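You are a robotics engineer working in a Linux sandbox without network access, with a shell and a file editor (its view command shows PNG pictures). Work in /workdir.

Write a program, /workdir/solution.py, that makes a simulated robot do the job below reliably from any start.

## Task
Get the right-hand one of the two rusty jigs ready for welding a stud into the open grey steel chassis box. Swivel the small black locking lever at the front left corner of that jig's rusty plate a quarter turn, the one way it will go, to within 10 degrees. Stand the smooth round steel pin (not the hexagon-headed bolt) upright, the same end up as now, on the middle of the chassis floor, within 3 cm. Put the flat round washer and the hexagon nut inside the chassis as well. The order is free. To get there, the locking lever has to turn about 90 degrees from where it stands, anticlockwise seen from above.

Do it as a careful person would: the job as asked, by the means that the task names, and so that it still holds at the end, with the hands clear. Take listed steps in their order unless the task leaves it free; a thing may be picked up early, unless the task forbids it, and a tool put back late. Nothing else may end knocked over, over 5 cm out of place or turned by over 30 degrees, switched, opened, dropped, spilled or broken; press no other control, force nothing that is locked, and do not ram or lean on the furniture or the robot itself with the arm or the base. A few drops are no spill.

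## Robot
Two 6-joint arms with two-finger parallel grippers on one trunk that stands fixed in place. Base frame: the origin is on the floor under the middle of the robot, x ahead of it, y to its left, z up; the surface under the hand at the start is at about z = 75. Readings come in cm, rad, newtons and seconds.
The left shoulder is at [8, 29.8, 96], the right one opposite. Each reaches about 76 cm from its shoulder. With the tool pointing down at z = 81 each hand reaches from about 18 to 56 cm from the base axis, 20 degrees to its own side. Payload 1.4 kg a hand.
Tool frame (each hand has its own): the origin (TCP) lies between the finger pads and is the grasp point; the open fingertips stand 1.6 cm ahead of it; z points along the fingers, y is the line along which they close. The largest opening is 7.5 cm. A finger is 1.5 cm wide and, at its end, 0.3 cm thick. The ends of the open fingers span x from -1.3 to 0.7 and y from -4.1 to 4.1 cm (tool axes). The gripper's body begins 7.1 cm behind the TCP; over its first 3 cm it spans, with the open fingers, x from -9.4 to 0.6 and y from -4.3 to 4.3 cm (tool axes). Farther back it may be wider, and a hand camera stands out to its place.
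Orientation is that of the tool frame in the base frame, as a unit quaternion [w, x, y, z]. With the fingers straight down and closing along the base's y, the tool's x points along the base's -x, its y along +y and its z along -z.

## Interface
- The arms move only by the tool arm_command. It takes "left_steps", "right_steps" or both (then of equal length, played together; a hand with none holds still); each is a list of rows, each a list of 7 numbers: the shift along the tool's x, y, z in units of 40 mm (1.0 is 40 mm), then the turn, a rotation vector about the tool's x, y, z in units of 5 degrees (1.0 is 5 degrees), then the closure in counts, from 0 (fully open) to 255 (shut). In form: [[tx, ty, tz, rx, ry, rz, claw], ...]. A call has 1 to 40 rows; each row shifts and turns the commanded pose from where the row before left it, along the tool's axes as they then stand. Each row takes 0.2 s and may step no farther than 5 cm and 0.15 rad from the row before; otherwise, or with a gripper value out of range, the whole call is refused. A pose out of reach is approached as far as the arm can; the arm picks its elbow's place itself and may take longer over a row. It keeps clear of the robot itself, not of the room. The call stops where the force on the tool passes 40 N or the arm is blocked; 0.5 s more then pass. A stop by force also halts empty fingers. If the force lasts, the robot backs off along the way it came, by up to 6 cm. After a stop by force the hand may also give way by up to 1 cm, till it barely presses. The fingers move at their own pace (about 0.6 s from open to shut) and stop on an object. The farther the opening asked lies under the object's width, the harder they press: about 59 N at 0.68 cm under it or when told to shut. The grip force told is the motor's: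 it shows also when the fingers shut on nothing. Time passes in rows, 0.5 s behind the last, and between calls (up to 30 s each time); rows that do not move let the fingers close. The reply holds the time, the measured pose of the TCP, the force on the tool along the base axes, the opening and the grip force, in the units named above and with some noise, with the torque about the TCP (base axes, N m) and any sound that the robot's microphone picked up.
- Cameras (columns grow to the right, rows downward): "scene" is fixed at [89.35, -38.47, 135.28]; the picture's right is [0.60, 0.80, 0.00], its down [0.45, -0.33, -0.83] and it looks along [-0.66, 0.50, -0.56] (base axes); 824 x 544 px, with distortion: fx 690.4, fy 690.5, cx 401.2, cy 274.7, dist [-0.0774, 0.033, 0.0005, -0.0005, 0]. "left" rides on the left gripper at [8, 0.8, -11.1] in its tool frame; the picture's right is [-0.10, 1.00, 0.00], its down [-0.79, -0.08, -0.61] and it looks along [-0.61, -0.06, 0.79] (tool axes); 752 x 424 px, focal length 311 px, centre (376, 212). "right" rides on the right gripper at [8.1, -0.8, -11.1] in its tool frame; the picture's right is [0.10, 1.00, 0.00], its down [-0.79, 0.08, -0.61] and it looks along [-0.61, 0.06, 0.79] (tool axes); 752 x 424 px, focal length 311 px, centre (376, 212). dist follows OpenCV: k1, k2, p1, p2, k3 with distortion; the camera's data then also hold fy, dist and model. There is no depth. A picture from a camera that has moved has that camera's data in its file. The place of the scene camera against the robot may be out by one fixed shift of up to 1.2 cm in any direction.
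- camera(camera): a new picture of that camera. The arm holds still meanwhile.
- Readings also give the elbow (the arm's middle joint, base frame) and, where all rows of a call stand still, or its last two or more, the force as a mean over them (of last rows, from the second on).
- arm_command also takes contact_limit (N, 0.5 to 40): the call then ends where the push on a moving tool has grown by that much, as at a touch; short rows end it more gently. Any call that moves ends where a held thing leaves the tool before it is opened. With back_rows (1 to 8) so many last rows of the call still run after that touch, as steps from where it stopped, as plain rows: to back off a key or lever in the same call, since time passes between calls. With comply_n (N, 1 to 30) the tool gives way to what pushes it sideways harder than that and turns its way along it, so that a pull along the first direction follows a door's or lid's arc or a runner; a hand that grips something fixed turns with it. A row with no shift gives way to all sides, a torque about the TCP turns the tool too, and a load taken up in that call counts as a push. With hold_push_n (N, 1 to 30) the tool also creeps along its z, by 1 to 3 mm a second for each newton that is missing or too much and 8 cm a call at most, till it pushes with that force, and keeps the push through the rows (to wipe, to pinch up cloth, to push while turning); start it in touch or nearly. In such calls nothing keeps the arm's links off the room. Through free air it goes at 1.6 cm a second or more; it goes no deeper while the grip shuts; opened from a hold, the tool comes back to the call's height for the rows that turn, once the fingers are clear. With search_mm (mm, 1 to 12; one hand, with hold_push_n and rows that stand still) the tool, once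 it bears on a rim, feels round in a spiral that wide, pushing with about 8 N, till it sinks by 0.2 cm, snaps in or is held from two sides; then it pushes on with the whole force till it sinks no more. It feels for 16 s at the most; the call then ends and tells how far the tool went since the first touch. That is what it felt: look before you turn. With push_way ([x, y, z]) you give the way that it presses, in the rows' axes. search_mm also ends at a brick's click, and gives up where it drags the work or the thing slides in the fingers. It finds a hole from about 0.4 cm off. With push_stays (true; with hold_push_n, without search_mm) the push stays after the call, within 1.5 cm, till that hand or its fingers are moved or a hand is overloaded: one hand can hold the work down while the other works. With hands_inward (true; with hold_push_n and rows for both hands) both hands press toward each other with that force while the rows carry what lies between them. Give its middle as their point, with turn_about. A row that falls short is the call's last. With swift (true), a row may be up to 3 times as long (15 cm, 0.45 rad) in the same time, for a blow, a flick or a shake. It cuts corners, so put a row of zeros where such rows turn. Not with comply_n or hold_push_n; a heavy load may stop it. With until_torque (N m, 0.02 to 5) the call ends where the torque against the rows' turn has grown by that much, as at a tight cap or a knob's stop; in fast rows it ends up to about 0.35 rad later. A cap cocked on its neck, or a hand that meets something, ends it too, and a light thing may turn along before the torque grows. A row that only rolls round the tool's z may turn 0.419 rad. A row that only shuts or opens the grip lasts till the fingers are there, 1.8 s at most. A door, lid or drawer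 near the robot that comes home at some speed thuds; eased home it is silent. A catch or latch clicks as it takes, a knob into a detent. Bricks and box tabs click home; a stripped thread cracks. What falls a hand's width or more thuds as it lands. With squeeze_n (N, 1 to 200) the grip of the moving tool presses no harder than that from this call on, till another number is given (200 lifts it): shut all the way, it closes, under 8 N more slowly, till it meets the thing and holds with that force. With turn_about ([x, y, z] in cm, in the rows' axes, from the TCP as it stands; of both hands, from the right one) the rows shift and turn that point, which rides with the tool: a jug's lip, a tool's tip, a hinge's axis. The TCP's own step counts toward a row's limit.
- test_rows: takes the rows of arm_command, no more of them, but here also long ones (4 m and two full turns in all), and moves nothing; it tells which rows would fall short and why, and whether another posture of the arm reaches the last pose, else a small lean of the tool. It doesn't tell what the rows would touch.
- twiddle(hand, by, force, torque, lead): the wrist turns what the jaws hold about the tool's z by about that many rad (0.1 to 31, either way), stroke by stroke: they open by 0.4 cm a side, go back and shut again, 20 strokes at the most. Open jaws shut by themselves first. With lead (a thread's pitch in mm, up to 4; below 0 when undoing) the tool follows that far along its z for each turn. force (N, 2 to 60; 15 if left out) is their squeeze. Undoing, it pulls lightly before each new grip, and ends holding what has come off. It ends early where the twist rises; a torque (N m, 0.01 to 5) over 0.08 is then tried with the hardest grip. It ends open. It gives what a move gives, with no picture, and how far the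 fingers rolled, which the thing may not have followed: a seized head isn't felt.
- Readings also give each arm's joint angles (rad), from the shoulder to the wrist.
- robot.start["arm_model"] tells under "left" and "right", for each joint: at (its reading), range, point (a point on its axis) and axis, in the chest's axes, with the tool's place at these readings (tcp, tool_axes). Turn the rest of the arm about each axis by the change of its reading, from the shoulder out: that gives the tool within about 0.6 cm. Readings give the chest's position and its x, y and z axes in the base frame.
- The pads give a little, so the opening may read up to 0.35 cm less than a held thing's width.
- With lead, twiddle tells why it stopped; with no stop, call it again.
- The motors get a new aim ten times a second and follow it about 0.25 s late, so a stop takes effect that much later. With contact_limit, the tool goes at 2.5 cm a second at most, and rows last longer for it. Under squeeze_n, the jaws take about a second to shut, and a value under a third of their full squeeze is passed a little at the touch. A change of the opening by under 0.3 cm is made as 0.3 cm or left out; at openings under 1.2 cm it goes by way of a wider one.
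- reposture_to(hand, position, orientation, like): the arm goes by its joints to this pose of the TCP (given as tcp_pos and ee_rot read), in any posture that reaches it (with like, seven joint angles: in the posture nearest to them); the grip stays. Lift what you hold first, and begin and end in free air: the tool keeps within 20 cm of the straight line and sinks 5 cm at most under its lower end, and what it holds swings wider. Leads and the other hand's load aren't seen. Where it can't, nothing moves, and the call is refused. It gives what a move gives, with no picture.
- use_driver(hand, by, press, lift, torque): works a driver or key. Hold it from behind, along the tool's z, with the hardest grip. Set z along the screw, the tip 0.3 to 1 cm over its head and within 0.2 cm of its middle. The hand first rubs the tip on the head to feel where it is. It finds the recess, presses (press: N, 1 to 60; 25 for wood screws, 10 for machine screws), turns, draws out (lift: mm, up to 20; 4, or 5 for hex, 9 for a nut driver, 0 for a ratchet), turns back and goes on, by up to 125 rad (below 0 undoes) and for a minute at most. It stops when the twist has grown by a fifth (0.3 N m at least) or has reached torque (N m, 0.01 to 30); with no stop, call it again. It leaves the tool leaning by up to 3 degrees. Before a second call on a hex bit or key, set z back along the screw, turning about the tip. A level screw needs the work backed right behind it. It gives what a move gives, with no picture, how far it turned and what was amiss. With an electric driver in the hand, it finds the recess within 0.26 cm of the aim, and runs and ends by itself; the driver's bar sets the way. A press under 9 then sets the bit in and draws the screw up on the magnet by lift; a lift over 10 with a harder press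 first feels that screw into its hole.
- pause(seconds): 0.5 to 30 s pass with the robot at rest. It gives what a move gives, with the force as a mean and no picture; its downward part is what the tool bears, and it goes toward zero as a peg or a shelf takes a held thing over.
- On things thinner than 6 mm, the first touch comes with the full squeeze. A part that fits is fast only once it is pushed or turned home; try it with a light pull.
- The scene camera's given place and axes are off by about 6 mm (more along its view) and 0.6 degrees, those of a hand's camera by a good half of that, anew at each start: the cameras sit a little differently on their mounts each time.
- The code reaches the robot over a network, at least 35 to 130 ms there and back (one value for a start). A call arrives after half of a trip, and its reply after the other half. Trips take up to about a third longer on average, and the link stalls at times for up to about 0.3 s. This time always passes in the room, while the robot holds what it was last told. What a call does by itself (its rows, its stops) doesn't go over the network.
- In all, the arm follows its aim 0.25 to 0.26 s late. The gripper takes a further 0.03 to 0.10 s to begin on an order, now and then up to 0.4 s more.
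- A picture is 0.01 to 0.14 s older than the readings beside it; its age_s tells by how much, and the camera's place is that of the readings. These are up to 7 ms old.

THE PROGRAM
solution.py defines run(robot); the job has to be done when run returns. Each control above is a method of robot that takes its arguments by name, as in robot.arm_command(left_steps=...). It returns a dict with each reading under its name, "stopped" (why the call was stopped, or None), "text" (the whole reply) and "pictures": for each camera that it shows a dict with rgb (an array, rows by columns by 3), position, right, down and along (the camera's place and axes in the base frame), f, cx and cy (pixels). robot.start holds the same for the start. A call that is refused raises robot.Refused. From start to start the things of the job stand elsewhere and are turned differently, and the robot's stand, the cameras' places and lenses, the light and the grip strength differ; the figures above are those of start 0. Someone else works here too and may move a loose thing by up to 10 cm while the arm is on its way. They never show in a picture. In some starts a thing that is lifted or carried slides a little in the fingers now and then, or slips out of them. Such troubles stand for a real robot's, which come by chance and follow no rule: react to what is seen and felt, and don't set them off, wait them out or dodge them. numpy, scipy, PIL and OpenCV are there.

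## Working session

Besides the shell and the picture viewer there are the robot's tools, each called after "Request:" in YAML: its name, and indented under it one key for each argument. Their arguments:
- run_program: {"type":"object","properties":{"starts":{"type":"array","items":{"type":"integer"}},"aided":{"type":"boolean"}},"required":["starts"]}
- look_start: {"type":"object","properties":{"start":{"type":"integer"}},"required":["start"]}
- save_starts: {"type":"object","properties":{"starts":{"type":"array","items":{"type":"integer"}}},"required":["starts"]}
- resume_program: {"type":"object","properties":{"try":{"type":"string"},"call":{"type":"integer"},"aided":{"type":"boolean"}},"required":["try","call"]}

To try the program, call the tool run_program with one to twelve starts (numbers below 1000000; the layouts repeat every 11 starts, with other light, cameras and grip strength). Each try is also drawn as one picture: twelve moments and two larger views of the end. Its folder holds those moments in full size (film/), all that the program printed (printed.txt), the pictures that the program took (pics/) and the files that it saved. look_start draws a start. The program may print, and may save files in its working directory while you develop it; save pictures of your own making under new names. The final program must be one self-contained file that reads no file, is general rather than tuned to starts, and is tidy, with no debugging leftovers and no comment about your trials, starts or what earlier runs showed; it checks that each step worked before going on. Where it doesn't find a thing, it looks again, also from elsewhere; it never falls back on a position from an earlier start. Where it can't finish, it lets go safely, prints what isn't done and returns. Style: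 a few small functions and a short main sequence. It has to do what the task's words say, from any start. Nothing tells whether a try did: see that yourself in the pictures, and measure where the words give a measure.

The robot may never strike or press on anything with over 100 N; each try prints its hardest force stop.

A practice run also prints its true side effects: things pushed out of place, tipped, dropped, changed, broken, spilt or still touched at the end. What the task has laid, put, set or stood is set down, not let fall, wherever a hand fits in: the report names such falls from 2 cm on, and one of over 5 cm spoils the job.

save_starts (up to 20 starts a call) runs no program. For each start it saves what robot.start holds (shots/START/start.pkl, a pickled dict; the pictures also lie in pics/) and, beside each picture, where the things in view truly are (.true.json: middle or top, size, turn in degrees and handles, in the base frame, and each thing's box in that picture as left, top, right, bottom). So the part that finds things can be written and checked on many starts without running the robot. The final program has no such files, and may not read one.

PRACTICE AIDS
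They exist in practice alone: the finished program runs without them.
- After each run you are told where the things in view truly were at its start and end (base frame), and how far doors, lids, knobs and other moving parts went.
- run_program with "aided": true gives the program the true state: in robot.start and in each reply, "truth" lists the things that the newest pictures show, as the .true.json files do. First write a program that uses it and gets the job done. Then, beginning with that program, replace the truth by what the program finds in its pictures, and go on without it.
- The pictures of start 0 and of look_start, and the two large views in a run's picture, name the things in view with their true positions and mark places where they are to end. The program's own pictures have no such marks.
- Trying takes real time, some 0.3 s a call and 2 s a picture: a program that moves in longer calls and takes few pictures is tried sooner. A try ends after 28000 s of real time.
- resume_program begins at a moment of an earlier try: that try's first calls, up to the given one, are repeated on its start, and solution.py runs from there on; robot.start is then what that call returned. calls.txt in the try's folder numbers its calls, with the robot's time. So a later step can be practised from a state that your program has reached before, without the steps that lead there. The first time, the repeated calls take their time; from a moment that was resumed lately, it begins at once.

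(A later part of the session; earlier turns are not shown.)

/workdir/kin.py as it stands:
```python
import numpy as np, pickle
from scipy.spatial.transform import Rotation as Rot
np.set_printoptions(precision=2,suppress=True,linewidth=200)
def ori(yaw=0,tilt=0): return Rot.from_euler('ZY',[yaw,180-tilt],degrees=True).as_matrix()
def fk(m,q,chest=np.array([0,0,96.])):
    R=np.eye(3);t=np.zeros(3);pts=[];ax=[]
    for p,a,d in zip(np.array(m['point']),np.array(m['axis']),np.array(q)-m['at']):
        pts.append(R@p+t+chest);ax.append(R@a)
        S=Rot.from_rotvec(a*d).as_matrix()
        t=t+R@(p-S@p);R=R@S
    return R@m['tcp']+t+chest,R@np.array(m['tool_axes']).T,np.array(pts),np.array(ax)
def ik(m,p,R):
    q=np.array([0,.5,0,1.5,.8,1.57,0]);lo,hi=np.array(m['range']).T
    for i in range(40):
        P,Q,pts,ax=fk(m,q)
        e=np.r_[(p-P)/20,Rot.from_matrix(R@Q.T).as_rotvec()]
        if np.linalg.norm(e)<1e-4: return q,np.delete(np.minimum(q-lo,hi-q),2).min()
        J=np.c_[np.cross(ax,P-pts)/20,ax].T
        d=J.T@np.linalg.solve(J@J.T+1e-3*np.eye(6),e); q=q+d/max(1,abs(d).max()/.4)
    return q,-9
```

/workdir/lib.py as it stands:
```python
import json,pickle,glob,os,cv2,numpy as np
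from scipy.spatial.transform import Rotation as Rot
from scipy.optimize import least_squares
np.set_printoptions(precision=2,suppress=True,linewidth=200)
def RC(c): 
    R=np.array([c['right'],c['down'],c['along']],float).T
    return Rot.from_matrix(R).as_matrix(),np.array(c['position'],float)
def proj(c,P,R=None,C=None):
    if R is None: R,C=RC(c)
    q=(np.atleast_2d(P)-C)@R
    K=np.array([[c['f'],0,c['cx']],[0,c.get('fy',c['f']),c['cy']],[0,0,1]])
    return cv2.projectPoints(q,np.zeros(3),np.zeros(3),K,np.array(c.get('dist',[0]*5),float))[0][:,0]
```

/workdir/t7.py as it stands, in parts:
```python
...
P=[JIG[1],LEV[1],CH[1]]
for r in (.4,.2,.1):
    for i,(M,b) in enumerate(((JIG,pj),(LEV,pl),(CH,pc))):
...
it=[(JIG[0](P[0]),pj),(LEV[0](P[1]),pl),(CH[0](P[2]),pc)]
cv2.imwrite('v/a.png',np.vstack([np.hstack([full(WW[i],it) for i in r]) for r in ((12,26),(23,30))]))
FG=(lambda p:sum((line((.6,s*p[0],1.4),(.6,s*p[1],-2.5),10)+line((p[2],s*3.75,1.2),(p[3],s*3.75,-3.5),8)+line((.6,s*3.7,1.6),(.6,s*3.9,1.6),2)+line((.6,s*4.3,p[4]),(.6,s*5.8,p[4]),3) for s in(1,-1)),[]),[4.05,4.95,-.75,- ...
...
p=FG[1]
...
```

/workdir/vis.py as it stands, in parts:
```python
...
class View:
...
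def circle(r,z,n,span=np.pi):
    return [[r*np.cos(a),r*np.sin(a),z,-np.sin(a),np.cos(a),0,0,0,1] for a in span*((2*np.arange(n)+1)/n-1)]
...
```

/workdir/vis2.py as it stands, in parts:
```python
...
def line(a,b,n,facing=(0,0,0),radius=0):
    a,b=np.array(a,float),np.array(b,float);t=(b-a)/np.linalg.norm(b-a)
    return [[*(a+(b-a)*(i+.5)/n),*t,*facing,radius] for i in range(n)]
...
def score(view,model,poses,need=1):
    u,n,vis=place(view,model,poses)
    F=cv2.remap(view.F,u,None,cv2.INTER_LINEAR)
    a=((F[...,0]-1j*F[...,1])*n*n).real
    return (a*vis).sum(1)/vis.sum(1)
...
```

View /workdir/v/a.png

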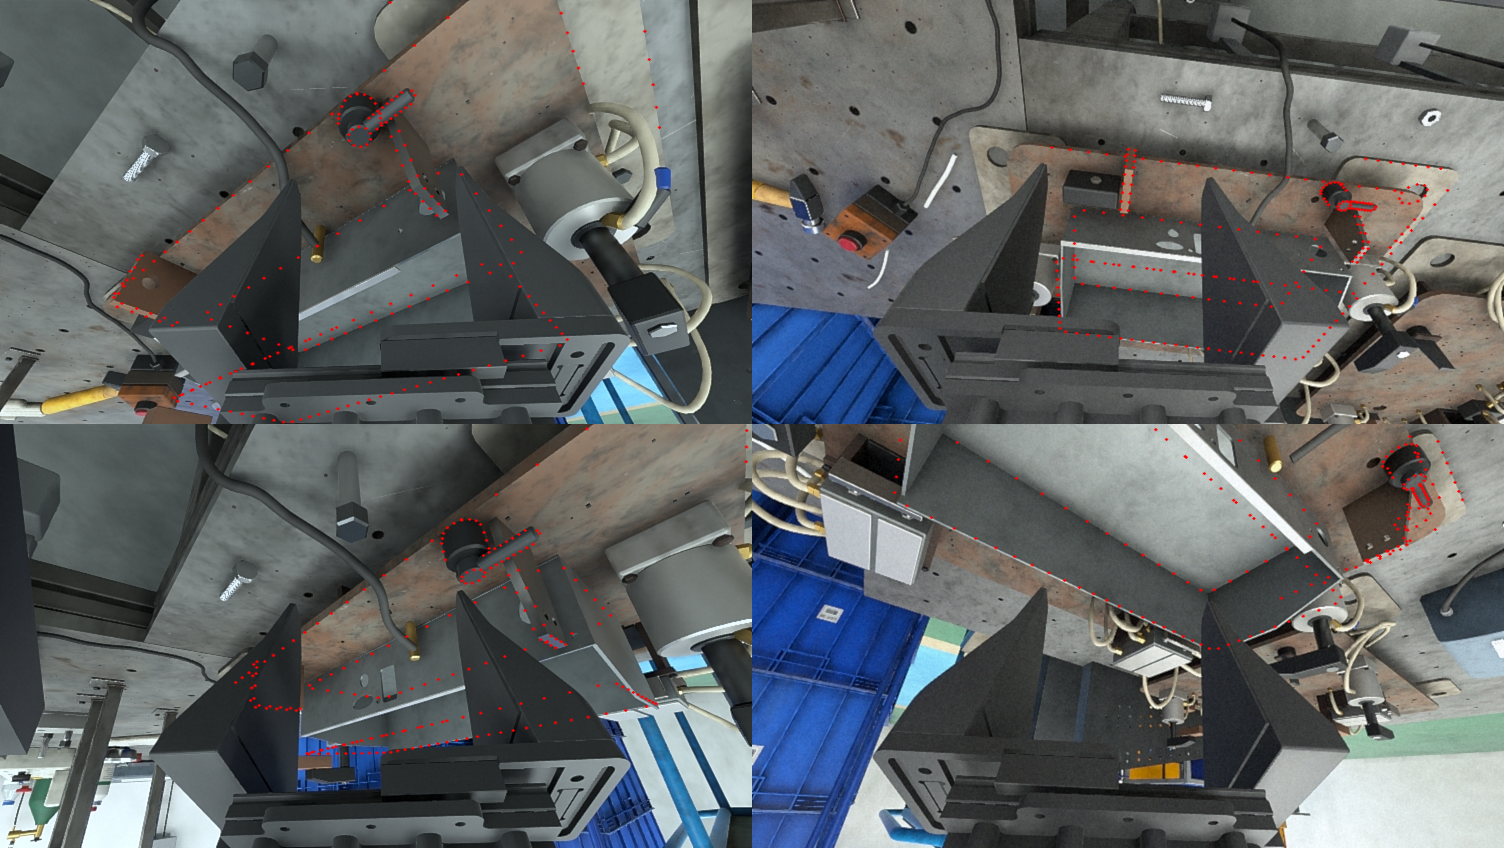

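```bash
cd /workdir; python3 - <<'E'
s=open('t7.py').read()
a=s.index('CH=(');b=s.index('\n',a)
s=s[:a]+"""CH=(lambda p:line((p[0],-16,p[2]),(p[0],12,p[2]),16)+line((p[1],-16,p[2]),(p[1],12,p[2]),16)+line((p[3],-16.5,p[4]),(p[3],16.5,p[4]),20)+line((-7,p[5],p[4]),(7,p[5],p[4]),12)+line((-7,p[6],p[4]),(7,p[6],p[4]),12)
+line((p[7],-16,p[10]),(p[7],16,p[10]),12,(-1,0,0))+line((-7,p[8],p[10]),(7,p[8],p[10]),8,(0,-1,0))+line((-7,p[9],p[10]),(7,p[9],p[10]),8,(0,1,0))+line((p[11],-16,p[10]),(p[11],16,p[10]),12,(1,0,0)),[-7.75,-7,9.2,7.5,9,16.7,-16.7,7.5,16.5,-16.5,.25,-7.5])"""+s[b:s.index('FG=(')]
s=s.replace('(.4,.2,.1)','(.3,.2,.2,.1)').replace('((12,26),(23,30))','((0,7),(39,30))')
open('t8.py','w').write(s)
E
python3 t8.py
```

```text
fk err [0.08 0.06 0.07]
fk err [0.07 0.08 0.05]
[ -1.    11.72  -2.65  -4.1   17.17   2.17   4.95   1.5    2.03   6.87   0.73  -2.2    3.05 -24.47 -23.62   4.93   1.55   1.35  13.48] 0.3850166348175765
[1.15 1.28 0.57 3.13 2.67 0.4  3.68] 0.3499932069580027
[ -8.    -6.7    9.2    7.25   8.9   16.75 -16.52   7.57  16.6  -16.6    0.25  -7.6 ] 0.25482564531315677Traceback (most recent call last):
  File "/workdir/t8.py", line 27, in <module>
    cv2.imwrite('v/a.png',np.vstack([np.hstack([full(WW[i],it) for i in r]) for r in ((0,7),(39,30))]))
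                                     ~~~~~~~~~^^^^^^^^^^^^^^^^^^^^^^^^^^^^^
    return _nx.concatenate(arrs, 1, dtype=dtype, casting=casting)
           ~~~~~~~~~~~~~~~^^^^^^^^^^^^^^^^^^^^^^^^^^^^^^^^^^^^^^^
ValueError: all the input array dimensions except for the concatenation axis must match exactly, but along dimension 0, the array at index 0 has size 544 and the array at index 1 has size 424
```

View /workdir/v/a.png

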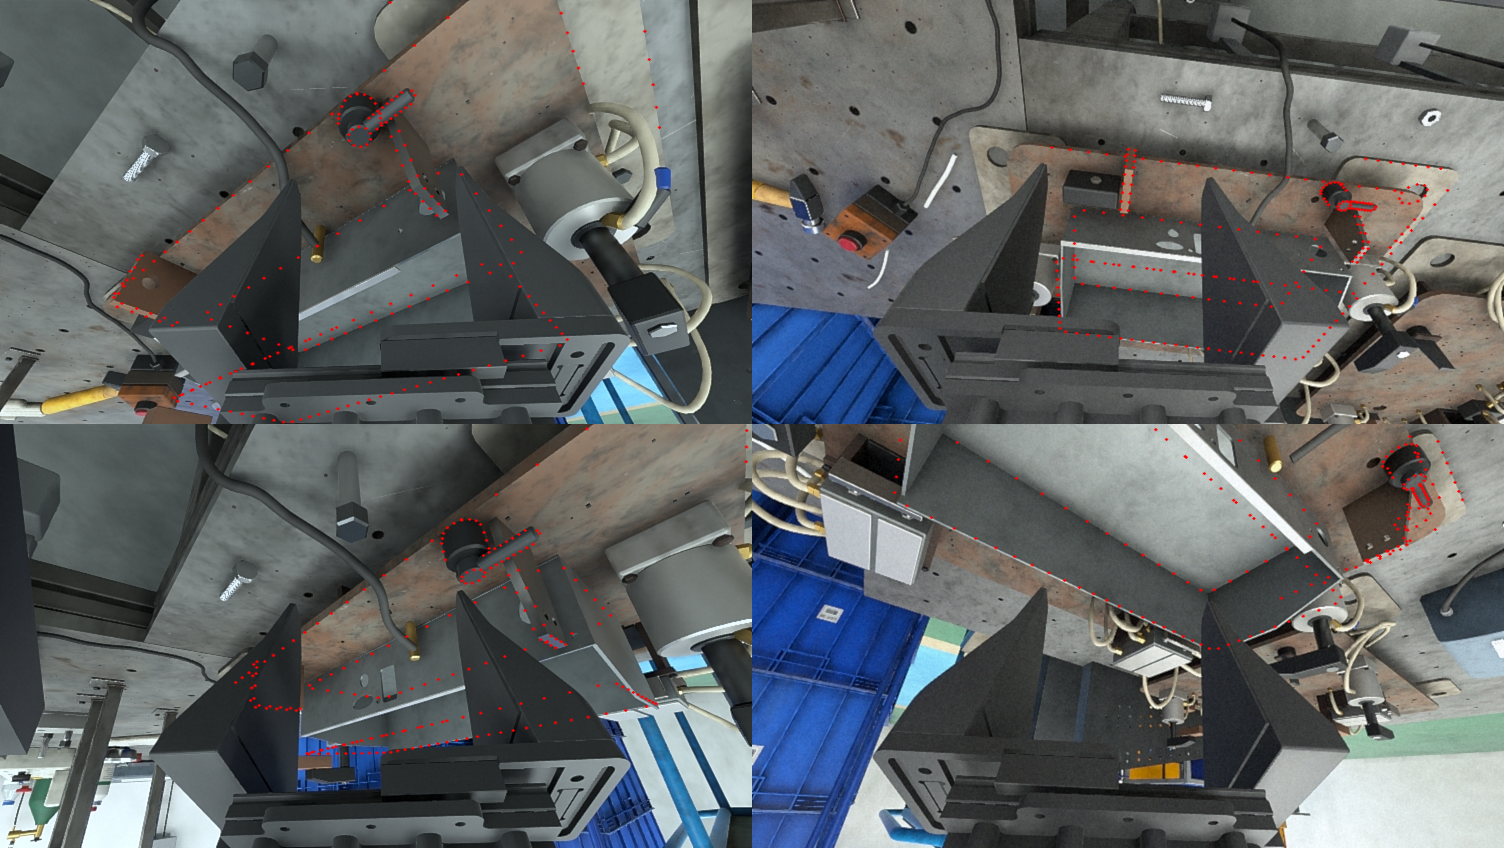

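```bash
cd /workdir; cat > t9.py <<'E'
from lib import *
from vis2 import *
from ortho import hs,vs,ortho
WW=[]
for d in ('runs/003_start0','runs/003_start2'):
    V,T=pickle.load(open(d+'/ba2.pkl','rb'));WW+=[View(v['c'],v['R'],v['C']) for v in V]
pc=np.array([49.5,-1.5,80,0]);zs=np.arange(6,9.8,.1)
for n,a,b in (('near',(-7.75,-16),(-7.75,8)),('nearL',(-7.75,10),(-7.75,16)),('fl',(-6.75,-16),(-6.75,8)),('far',(7.7,-16),(7.7,16)),('L1',(-7,16.7),(-2,16.7)),('L2',(2,16.7),(7,16.7)),('R1',(-7,-16.7),(-2,-16.7)),('R2',(2,-16.7),(7,-16.7))):
    s=np.array([np.mean([score(w,line((*a,z),(*b,z),20),[pc])[0] for w in WW]) for z in zs]);k=np.argsort(-s)[:3];print(n,zs[k],s[k])
E
python3 t9.py
```

```text
near [6.7 6.8 6.6] [0.46 0.4  0.39]
nearL [6.6 6.7 6.5] [0.48 0.4  0.39]
fl [6.5 6.6 6.4] [0.32 0.29 0.28]
far [8.7 8.6 8.9] [0.32 0.31 0.28]
L1 [7.9 7.7 7.8] [0.24 0.24 0.24]
L2 [9.  8.9 9.1] [0.26 0.26 0.22]
R1 [6.9 7.  7.1] [0.25 0.24 0.23]
R2 [7.8 7.7 7.9] [0.31 0.3  0.28]
```

```bash
cd /workdir; python3 - <<'E'
s=open('t7.py').read()
a=s.index('CH=(');b=s.index('\n',a)
s=s[:a]+"""CH=(lambda p:line((p[0],-16,p[2]),(p[0],16,p[2]),16)+line((p[1],-16,p[2]),(p[1],8,p[2]),16)+line((p[3],-16.5,p[4]),(p[3],16.5,p[4]),20)+line((-7,p[5],p[12]),(7,p[5],p[13]),12)+line((-7,p[6],p[14]),(7,p[6],p[15]),12)
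+line((p[7],-16,p[10]),(p[7],16,p[10]),12,(-1,0,0))+line((-7,p[8],p[10]),(7,p[8],p[10]),8,(0,-1,0))+line((-7,p[9],p[10]),(7,p[9],p[10]),8,(0,1,0))+line((p[11],-16,p[10]),(p[11],16,p[10]),12,(1,0,0)),[-7.75,-6.9,6.65,7.7,8.8,16.7,-16.7,7.5,16.5,-16.5,.25,-7.5,7.3,9.3,6.7,8.3])"""+s[b:s.index('FG=(')]
s=s.replace('(.4,.2,.1)','(.4,.2,.2,.1)').replace('((12,26),(23,30))','((0,39),(7,30))').replace('np.vstack','vs').replace('np.hstack','hs')
open('t8.py','w').write('from ortho import hs,vs\n'+s)
E
python3 t8.py
```

```text
fk err [0.08 0.06 0.07]
fk err [0.07 0.08 0.05]
[ -1.    11.7   -2.62  -4.13  17.17   2.15   4.88   1.48   2.02   6.87   0.73  -2.27   3.33 -24.28 -23.43   5.03   1.57   1.37  13.48] 0.3958089743174758
[1.13 1.28 0.58 3.15 2.67 0.38 3.67] 0.34885479903316274
[ -7.75  -6.98   6.72   7.43   8.8   16.77 -16.77   7.55  16.6  -16.48   0.25  -7.55   7.83   9.63   6.77   8.1 ] 0.4253919392525366
```

View /workdir/v/a.png

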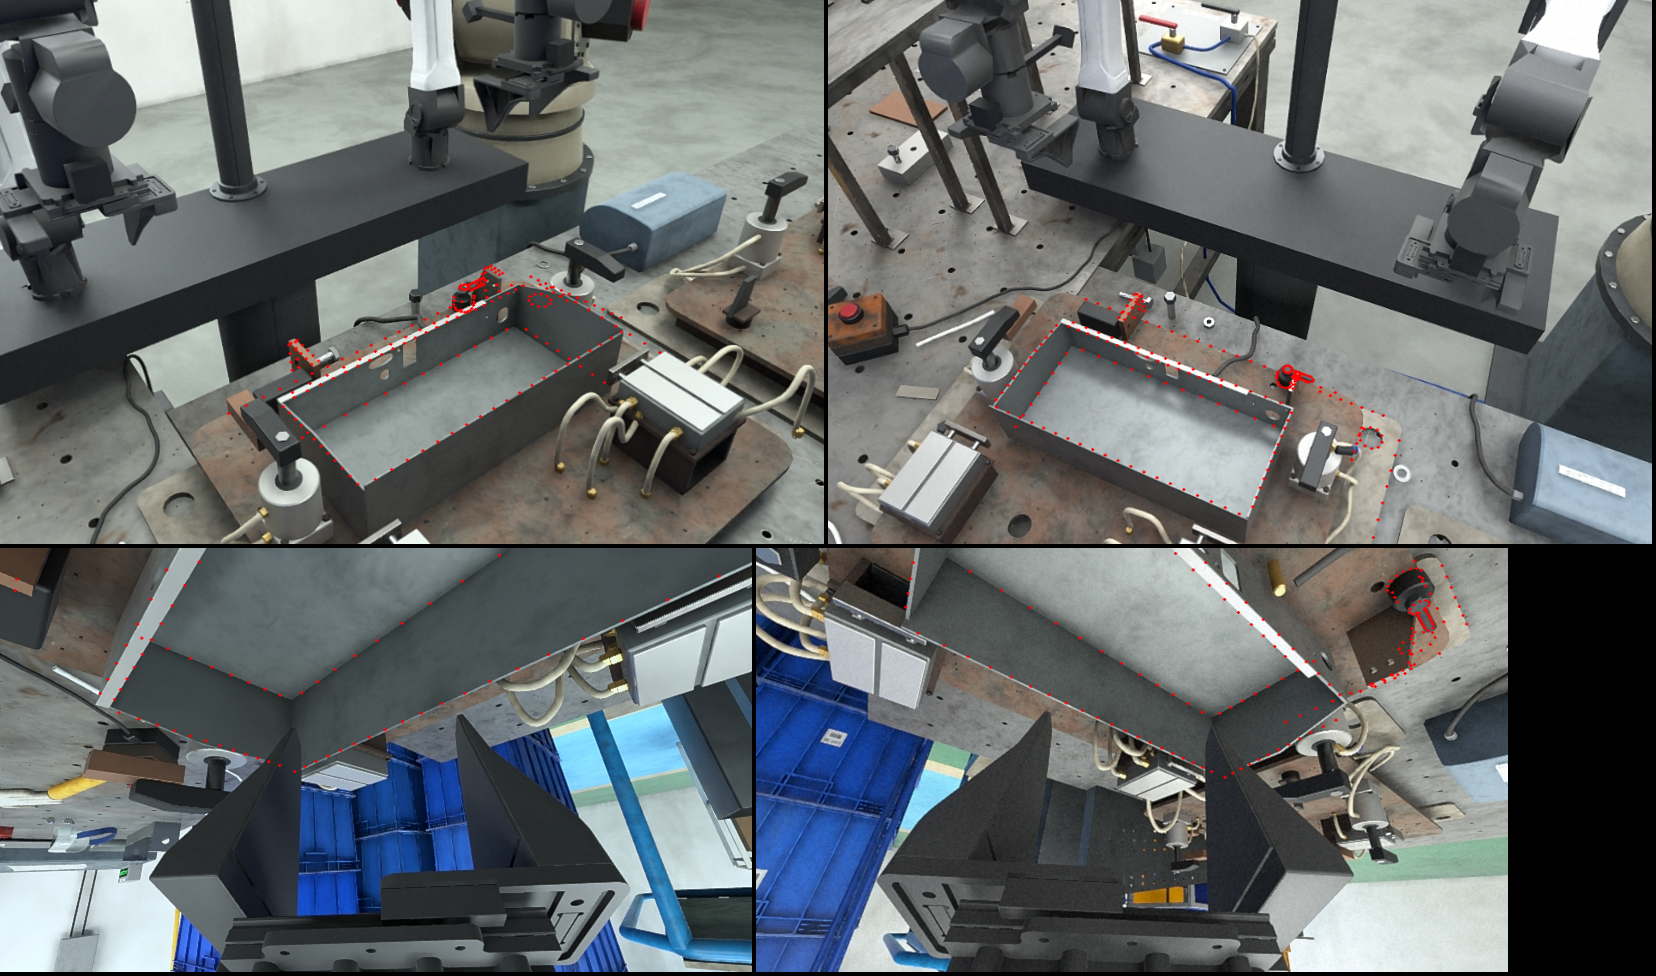

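```bash
cd /workdir; cat >> t8.py <<'E'
zs=np.arange(6,10,.05)
for y in (16.7,-16.7):
    print(y,[(x,round(float(zs[np.argmax([np.mean([score(w,line((x-.7,y,z-.1*(x<-2)),(x+.7,y,z+.1*(x<-2)),4),[pc])[0] for w in WW]) for z in zs])]),2)) for x in range(-7,8,2)])
print([(y,round(float(zs[np.argmax([np.mean([score(w,line((7.65,y-2,z),(7.65,y+2,z),6),[pc])[0] for w in WW]) for z in zs])]),2)) for y in range(-14,15,7)])
E
python3 t8.py | tail -3
mkdir -p src; cat > src/a_head.py <<'E'
"""Get the right-hand welding jig ready: pin, nut and washer into the chassis, locking lever turned.

Things are found by matching their outlines to the edges in several pictures. Each picture is
first levelled by the bench's straight edges and placed by the jig, which also tells how far the
hand truly is from where its motors read. Lengths are in cm; a pose is (x, y, z of the foot, yaw).
"""
import cv2
import numpy as np
from scipy.spatial.transform import Rotation

TABLE, PLATE, FLOOR = 75.0, 80.0, 80.25  # heights of the bench, the rusty plate, the chassis floor
TRAVEL = 100.0                           # TCP height at which a carried thing clears everything
WIDE_OPEN = 7.5
UP = np.array([0.0, 0.0, 1.0])


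class Trouble(Exception):
    """A step did not go as it should."""


def spin(rotvec):
    return Rotation.from_rotvec(rotvec).as_matrix()


def facing(yaw, tilt):
    """Tool axes with the fingers down, swung forward by tilt toward yaw; the jaws close level."""
    return Rotation.from_euler("ZY", [yaw, np.pi - tilt]).as_matrix()


def beside(pose, x, y, z=0.0):
    """A point given in a thing's own axes."""
    return pose[:3] + spin(UP * pose[3]) @ (x, y, z)


E
cat > src/b_shapes.py <<'E'
# ---- Shapes. An outline has rows of: point, direction, side it shows to, radius of a round flank.

def line(a, b, count, side=(0, 0, 0), radius=0.0):
    a, b = np.array(a, float), np.array(b, float)
    way = (b - a) / np.linalg.norm(b - a)
    return [[*(a + (b - a) * (i + 0.5) / count), *way, *side, radius] for i in range(count)]


def chain(corners, count):
    return [row for a, b in zip(corners, corners[1:]) for row in line(a, b, count)]


def rod(a, b, radius, count):
    return line(a, b, count, radius=radius) + line(a, b, count, radius=-radius)


def ring(radius, z, sides, count=1, near_half=False, at=(0, 0)):
    """A level regular polygon with this inner radius; many sides make a circle."""
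    turns = np.linspace(0, 2 * np.pi, sides + 1)
    corners = np.c_[np.cos(turns), np.sin(turns), 0 * turns] * radius / np.cos(np.pi / sides)
    return [row for a, b in zip(corners, corners[1:])
            for row in line(a + (*at, z), b + (*at, z), count, (a + b) * near_half)]


def moved(outline, axes, origin):
    rows = np.array(outline)
    return np.c_[rows[:, :3] @ axes.T + origin, rows[:, 3:6] @ axes.T, rows[:, 6:9] @ axes.T,
                 rows[:, 9]].tolist()


# A shape is a list of outlines, all of which have to show.
SHAPES = {
    "pin": [ring(0.71, 5.8, 6, 3) + ring(0.8, 4.75, 6, 3, True),
            rod((0, 0, 0.1), (0, 0, 3.2), 0.58, 7) + ring(0.5, 0, 12, 1, True)],
    "nut": [ring(0.82, 0.76, 6, 3) + ring(0.82, 0.05, 6, 2, True), ring(0.38, 0.84, 12)],
    "washer": [ring(1.19, 0.25, 20), ring(0.62, 0.25, 14)],
}
POST = ring(1.15, 0, 16, 1, True) + rod((0, 0, 0), (0, 0, 1.8), 1.28, 3) + ring(0.58, 3.15, 10)
HANDLE = rod((0.8, 0, 2.67), (3.4, 0, 2.67), 0.38, 8) + line((3.67, -0.3, 2.67), (3.67, 0.3, 2.67), 3)
# The jig is measured from the foot of the lever's post.
JIG = (POST + line((-1, -34, 0), (-1, 8, 0), 20) + line((2, 11.7, 0), (8, 11.7, 0), 5)
       + line((-2.62, 4, -4.13), (-2.62, 15, -4.13), 7) + line((-1, 17.17, -4.13), (20, 17.17, -4.13), 9)
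       + ring(1.56, -4.13, 10, at=(1.37, 13.48))
       + chain([(0.73, 1.48, 3), (2.15, 1.48, 6.87), (4.9, 1.48, 6.87)], 4)
       + chain([(0.73, 2.02, 3), (2.15, 2.02, 6.87), (4.9, 2.02, 6.87)], 4)
       + chain([(-2.27, -24.28, 0), (-2.27, -24.28, 5.03), (3.3, -24.28, 5.03)], 4)
       + chain([(-2.27, -23.43, 0), (-2.27, -23.43, 5.03), (3.3, -23.43, 5.03)], 4))
CHASSIS = (line((-7.75, -16, 6.7), (-7.75, 16, 6.7), 14) + line((-7, -16, 6.7), (-7, 8, 6.7), 10)
           + line((7.65, -16, 8.65), (7.65, 16, 8.65), 16)
           + chain([(-7.75, 16.7, 6.7), (-2.5, 16.7, 8.65), (7.65, 16.7, 8.65)], 7)
           + chain([(-7.75, -16.7, 6.7), (-2.5, -16.7, 8.65), (7.65, -16.7, 8.65)], 7)
           + [row for s in (1, -1) for row in
              line((7.55 * s, -16, 0.25), (7.55 * s, 16, 0.25), 10, (-s, 0, 0))
              + line((-7, 16.55 * s, 0.25), (7, 16.55 * s, 0.25), 8, (0, -s, 0))])
# The open fingers, in tool axes.
FINGERS = [row for s in (1, -1) for row in
           line((0.6, 4.05 * s, 1.4), (0.6, 4.85 * s, -2.5), 10)
           + line((-0.83, 3.75 * s, 1.2), (-3.97, 3.75 * s, -3.5), 8)
           + line((0.6, 3.7 * s, 1.6), (0.6, 3.9 * s, 1.6), 3)
           + line((0.6, 4.3 * s, -6.3), (0.6, 5.8 * s, -6.3), 3)]


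E
cat > src/c_see.py <<'E'
# ---- Seeing

def grid(middle, reach, step):
    """All points within reach of the middle, axis by axis."""
    axes = [m + step * np.arange(-round(r / step), round(r / step) + 1) for m, r in zip(middle, reach)]
    return np.stack(np.meshgrid(*axes), -1).reshape(-1, len(axes))


def climb(rate, tries, step):
    """The best-rated point near the tries, and its rating: a random search that narrows down."""
    random, step = np.random.default_rng(0), np.array(step, float)
    for keep in (150, 80, 40, 20, 10, 5, 3, 2, 1):
        ratings = np.concatenate([rate(tries[i:i + 2000]) for i in range(0, len(tries), 2000)])
        best = tries[np.argsort(-ratings)[:keep]]
        near = best[random.integers(len(best), size=300 + 12 * keep)]
        tries = np.r_[best, near + random.normal(size=near.shape) * step]
        step *= 0.65
    return best[0], float(ratings.max())


class View:
    """A picture's edges, with the camera's place and axes."""

    def __init__(self, picture):
        self.lens = np.array([[picture["f"], 0, picture["cx"] - 0.5],
                              [0, picture.get("fy", picture["f"]), picture["cy"] - 0.5], [0, 0, 1]])
        self.place = np.array(picture["position"], float)
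        self.axes = Rotation.from_matrix(np.c_[picture["right"], picture["down"], picture["along"]]).as_matrix()
        self.rgb = cv2.undistort(picture["rgb"], self.lens, np.array(picture.get("dist", [0] * 5), float))
        smooth = cv2.GaussianBlur(np.float32(self.rgb), (0, 0), 0.8)
        slope = (cv2.Scharr(smooth, -1, 1, 0) + 1j * cv2.Scharr(smooth, -1, 0, 1)) / 32
        edge = (slope ** 2).mean(2)  # squared, so light-to-dark and dark-to-light count alike
        edge /= 1.6 * np.sqrt((abs(edge) + 1e-6) * (cv2.GaussianBlur(abs(edge), (0, 0), 2.5) + 1.4))
        self.edges = np.float32(np.dstack([edge.real, edge.imag]))

    def level(self, reach, on_hand):
        """Turn the camera's axes till the straight edges in the picture run along the base's axes."""
        found = cv2.createLineSegmentDetector().detect(cv2.cvtColor(self.rgb, cv2.COLOR_RGB2GRAY))[0]
        if found is None:
            raise Trouble("the picture shows nothing")
        ends = found.reshape(-1, 2, 2)
        length = np.linalg.norm(ends[:, 0] - ends[:, 1], axis=1)
        rays = np.dstack([ends, np.ones((len(ends), 2))]) @ np.linalg.inv(self.lens).T
        across, down = abs(rays[..., 0].mean(1)), rays[..., 1].mean(1)
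        gripper = on_hand & (down > -0.17) & (across < 0.54 + 1.1 * down)
        use = (length > 20) & ~gripper
        rays, length = rays[use] @ self.axes.T, length[use]
        rays /= np.linalg.norm(rays, axis=2, keepdims=True)
        normal, middle = np.cross(rays[:, 0], rays[:, 1]), rays.mean(1)

        def rate(turns, slack):
            axes = spin(turns).transpose(0, 2, 1)
            off = (abs(normal @ axes) / np.sqrt(1.001 - (middle @ axes) ** 2)).min(2) * self.lens[0, 0]
            return (length / (1 + (off / (0.6 + slack * length)) ** 2)).sum(1)

        turn, _ = climb(lambda t: rate(t, 0.012), grid([0] * 3, [reach] * 3, 0.02), [0.015] * 3)
        turn, _ = climb(lambda t: rate(t, 0.004), turn[None], [0.005] * 3)
        self.axes = spin(turn) @ self.axes

    def trace(self, outline, poses):
        """An outline at each pose: pixels and edge normals (as complex numbers), and which rows show."""
        rows, poses = np.float32(outline), np.float32(poses - (*self.place, 0))
        point, way, side = ((rows[:, k] + 1j * rows[:, k + 1]) * np.exp(1j * poses[:, 3:]) for k in (0, 3, 6))
        x, y, z = point.real + poses[:, :1], point.imag + poses[:, 1:2], rows[:, 2] + poses[:, 2:3]
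        camera = np.float32(self.lens @ self.axes.T)
        u, v, depth = (a * x + b * y + c * z for a, b, c in camera)
        du, dv, deeper = (a * way.real + b * way.imag + c * rows[:, 5] for a, b, c in camera)
        depth = np.maximum(depth, 1e-3)
        pixel = (u + 1j * v) / depth
        normal = 1j * (du + 1j * dv - pixel * deeper)
        normal /= abs(normal) + 1e-6
        pixel += normal * rows[:, 9] * float(self.lens[0, 0]) / depth
        return pixel, normal, side.real * x + side.imag * y + rows[:, 8] * z <= 0

    def match(self, shape, poses):
        """How well a shape lies on the picture's edges at each pose, from 0 to about 1."""
        product = 1.0
        for outline in shape:
            pixel, normal, shows = self.trace(outline, poses)
            edge = cv2.remap(self.edges, np.dstack([pixel.real, pixel.imag]), None, cv2.INTER_LINEAR)
            fit = ((edge[..., 0] - 1j * edge[..., 1]) * normal ** 2).real
            product = product * np.maximum((fit * shows).sum(1) / shows.sum(1), 0.01)
        return product ** (1 / len(shape))


def find(views, shape, tries, step):
    """The pose at which a shape matches best, judged by the two views that show it best."""
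    return climb(lambda poses: np.sort([v.match(shape, poses) for v in views], 0)[-2:].mean(0), tries, step)


E
cat > src/d_arm.py <<'E'
# ---- Moving

class Arm:
    """One arm. Poses in and out are true ones: the motors' readings, corrected by what was seen."""

    def __init__(self, robot, side):
        self.robot, self.side, self.reply = robot, side, robot.start
        self.model = {key: np.array(value, float) for key, value in robot.start["arm_model"][side].items()}
        self.chest = np.array(robot.start["chest position"])
        self.base = self.chest + self.model["point"][0]
        self.aim, self.gap = self.read("joint angles"), WIDE_OPEN
        self.shift, self.twist = np.zeros(3), np.eye(3)
        view, (tcp, axes) = View(robot.start["pictures"][side]), self.pose()
        self.eye, self.eye_axes = axes.T @ (view.place - tcp), axes.T @ view.axes

    def read(self, name):
        return np.array(self.reply[f"{self.side}_{name}"], float)

    def pose(self):
        axes = Rotation.from_quat(np.roll(self.read("ee_rot"), -1)).as_matrix()
        return self.read("tcp_pos") + self.shift, axes @ self.twist

    def bearing(self, point):
        return np.arctan2(point[1] - self.base[1], point[0] - self.base[0])

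    def forward(self, joints):
        """The tool's place and axes as they would read at these joint angles, and their Jacobian."""
        turn, origin, pivots, hinges = np.eye(3), self.chest, [], []
        for point, axis, angle in zip(self.model["point"], self.model["axis"], joints - self.model["at"]):
            pivots.append(turn @ point + origin)
            hinges.append(turn @ axis)
            turn = turn @ spin(axis * angle)
            origin = pivots[-1] - turn @ point
        tcp = turn @ self.model["tcp"] + origin
        return tcp, turn @ self.model["tool_axes"].T, np.c_[np.cross(hinges, tcp - pivots) / 20, hinges].T

    def solve(self, tcp, axes, margin=0.05):
        """Joint angles for a pose, or None where they would come nearer than margin to their ends."""
        joints = np.array([0, 0.5, 0, 1.5, 0.8, 1.57, 0])
        for _ in range(40):
            place, turn, jacobian = self.forward(joints)
            off = np.r_[(tcp - self.shift - place) / 20,
                        Rotation.from_matrix(axes @ (turn @ self.twist).T).as_rotvec()]
            if np.linalg.norm(off) < 1e-4:
                low, high = self.model["range"].T
                return joints if np.minimum(joints - low, high - joints)[high > low].min() > margin else None
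            step = jacobian.T @ np.linalg.solve(jacobian @ jacobian.T + 1e-3 * np.eye(6), off)
            joints = joints + step / max(1, abs(step).max() / 0.4)
        return None

    def reach(self, tcp, axes):
        """Joint angles for a pose, with the tool leaning outward no more than it must."""
        hinge = spin(UP * self.bearing(tcp)) @ (0, -1, 0)
        for lean in np.arange(0, 1.0, 0.05):
            joints = self.solve(np.array(tcp, float), spin(hinge * lean) @ axes)
            if joints is not None:
                return joints
        raise Trouble(f"the {self.side} arm cannot reach {np.round(tcp)}")

    def play(self, path, pace=3.0, **options):
        """Run through a list of joint angles at pace cm a row; tells why it stopped, if it did."""
        rows, claw = [], 255 * (1 - self.gap / WIDE_OPEN)
        for goal in path:
            tcp, axes, _ = self.forward(self.aim)
            way = max(np.linalg.norm(self.forward(goal)[0] - tcp), 36 * np.linalg.norm(goal - self.aim))
            for joints in np.linspace(self.aim, goal, int(way / pace) + 2)[1:]:
                to, turned, _ = self.forward(joints)
                turn = Rotation.from_matrix(axes.T @ turned).as_rotvec(degrees=True)
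                rows.append(np.r_[axes.T @ (to - tcp) / 4, turn / 5, claw].tolist())
                tcp, axes = to, turned
            self.aim = goal
        rows.append([0.0] * 6 + [claw])
        for i in range(0, len(rows), 40):
            self.reply = self.robot.arm_command(**{f"{self.side}_steps": rows[i:i + 40]}, **options)
            if self.reply["stopped"] or "out of reach" in self.reply["text"]:
                self.aim = self.read("joint angles")
                return self.reply["stopped"] or "out of reach"
        return None

    def move(self, points, axes, pace=3.0):
        stopped = self.play([self.reach(point, axes) for point in points], pace)
        if stopped:
            raise Trouble(f"the {self.side} arm was stopped: {stopped}")

    def rise(self):
        """Straight up to the travelling height."""
        (x, y, z), axes = self.pose()
        self.move([(x, y, height) for height in (*np.arange(z + 3, TRAVEL - 2, 3), TRAVEL)], axes)

    def park(self):
        self.move([(20, self.base[1], TRAVEL)], facing(0, 0))

E
cat > dev_collect.py <<'E'

import pickle
def run(robot):
    arms=[Arm(robot,'left'),Arm(robot,'right')];P=[];J=[]
    T={t['name']:t for t in robot.start['truth'][::-1]};c=np.array(T['steel chassis']['centre'])
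    play=Arm.play
    def lp(s,path,pace=3.,**o):
        q0=s.read('joint angles');a0=s.aim;r=play(s,path,pace,**o);J.append((s.side,a0,q0,s.aim,s.read('joint angles'),s.read('ft_force')));return r
    Arm.play=lp
    def pic(a): P.append((a.side,robot.camera(camera=a.side)['pictures'][a.side],a.reply))
    for a in arms: a.rise();a.park()
    for a in arms:
        sg=np.sign(a.base[1])
        b=a.bearing(c);a.move([(c[0]-10*np.cos(b),c[1]-10*np.sin(b),TRAVEL)],facing(b,0));pic(a)
        rng=np.random.default_rng(1);p=np.array([32,8*sg,96.])
        for i in range(8):
            a.move([p+rng.normal(size=3)*.8],facing(a.bearing(p)+rng.normal()*.03,.3+rng.normal()*.03),1)
        a.move([(21,12*sg,TRAVEL)],facing(0,0));pic(a)
        a.park();pic(a)
    P.append(('scene',robot.camera(camera='scene')['pictures']['scene'],None))
    pickle.dump((robot.start,P,J),open('log.pkl','wb'))
E
cat src/{a,b,c,d}_*.py dev_collect.py > solution.py
```

```text
16.7 [(-7, 6.75), (-5, 7.4), (-3, 8.1), (-1, 8.85), (1, 8.95), (3, 8.95), (5, 9.0), (7, 9.0)]
-16.7 [(-7, 6.85), (-5, 6.9), (-3, 7.25), (-1, 7.55), (1, 7.8), (3, 7.75), (5, 7.8), (7, 7.8)]
[(-14, 8.7), (-7, 8.7), (0, 8.7), (7, 8.7), (14, 8.65)]
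```

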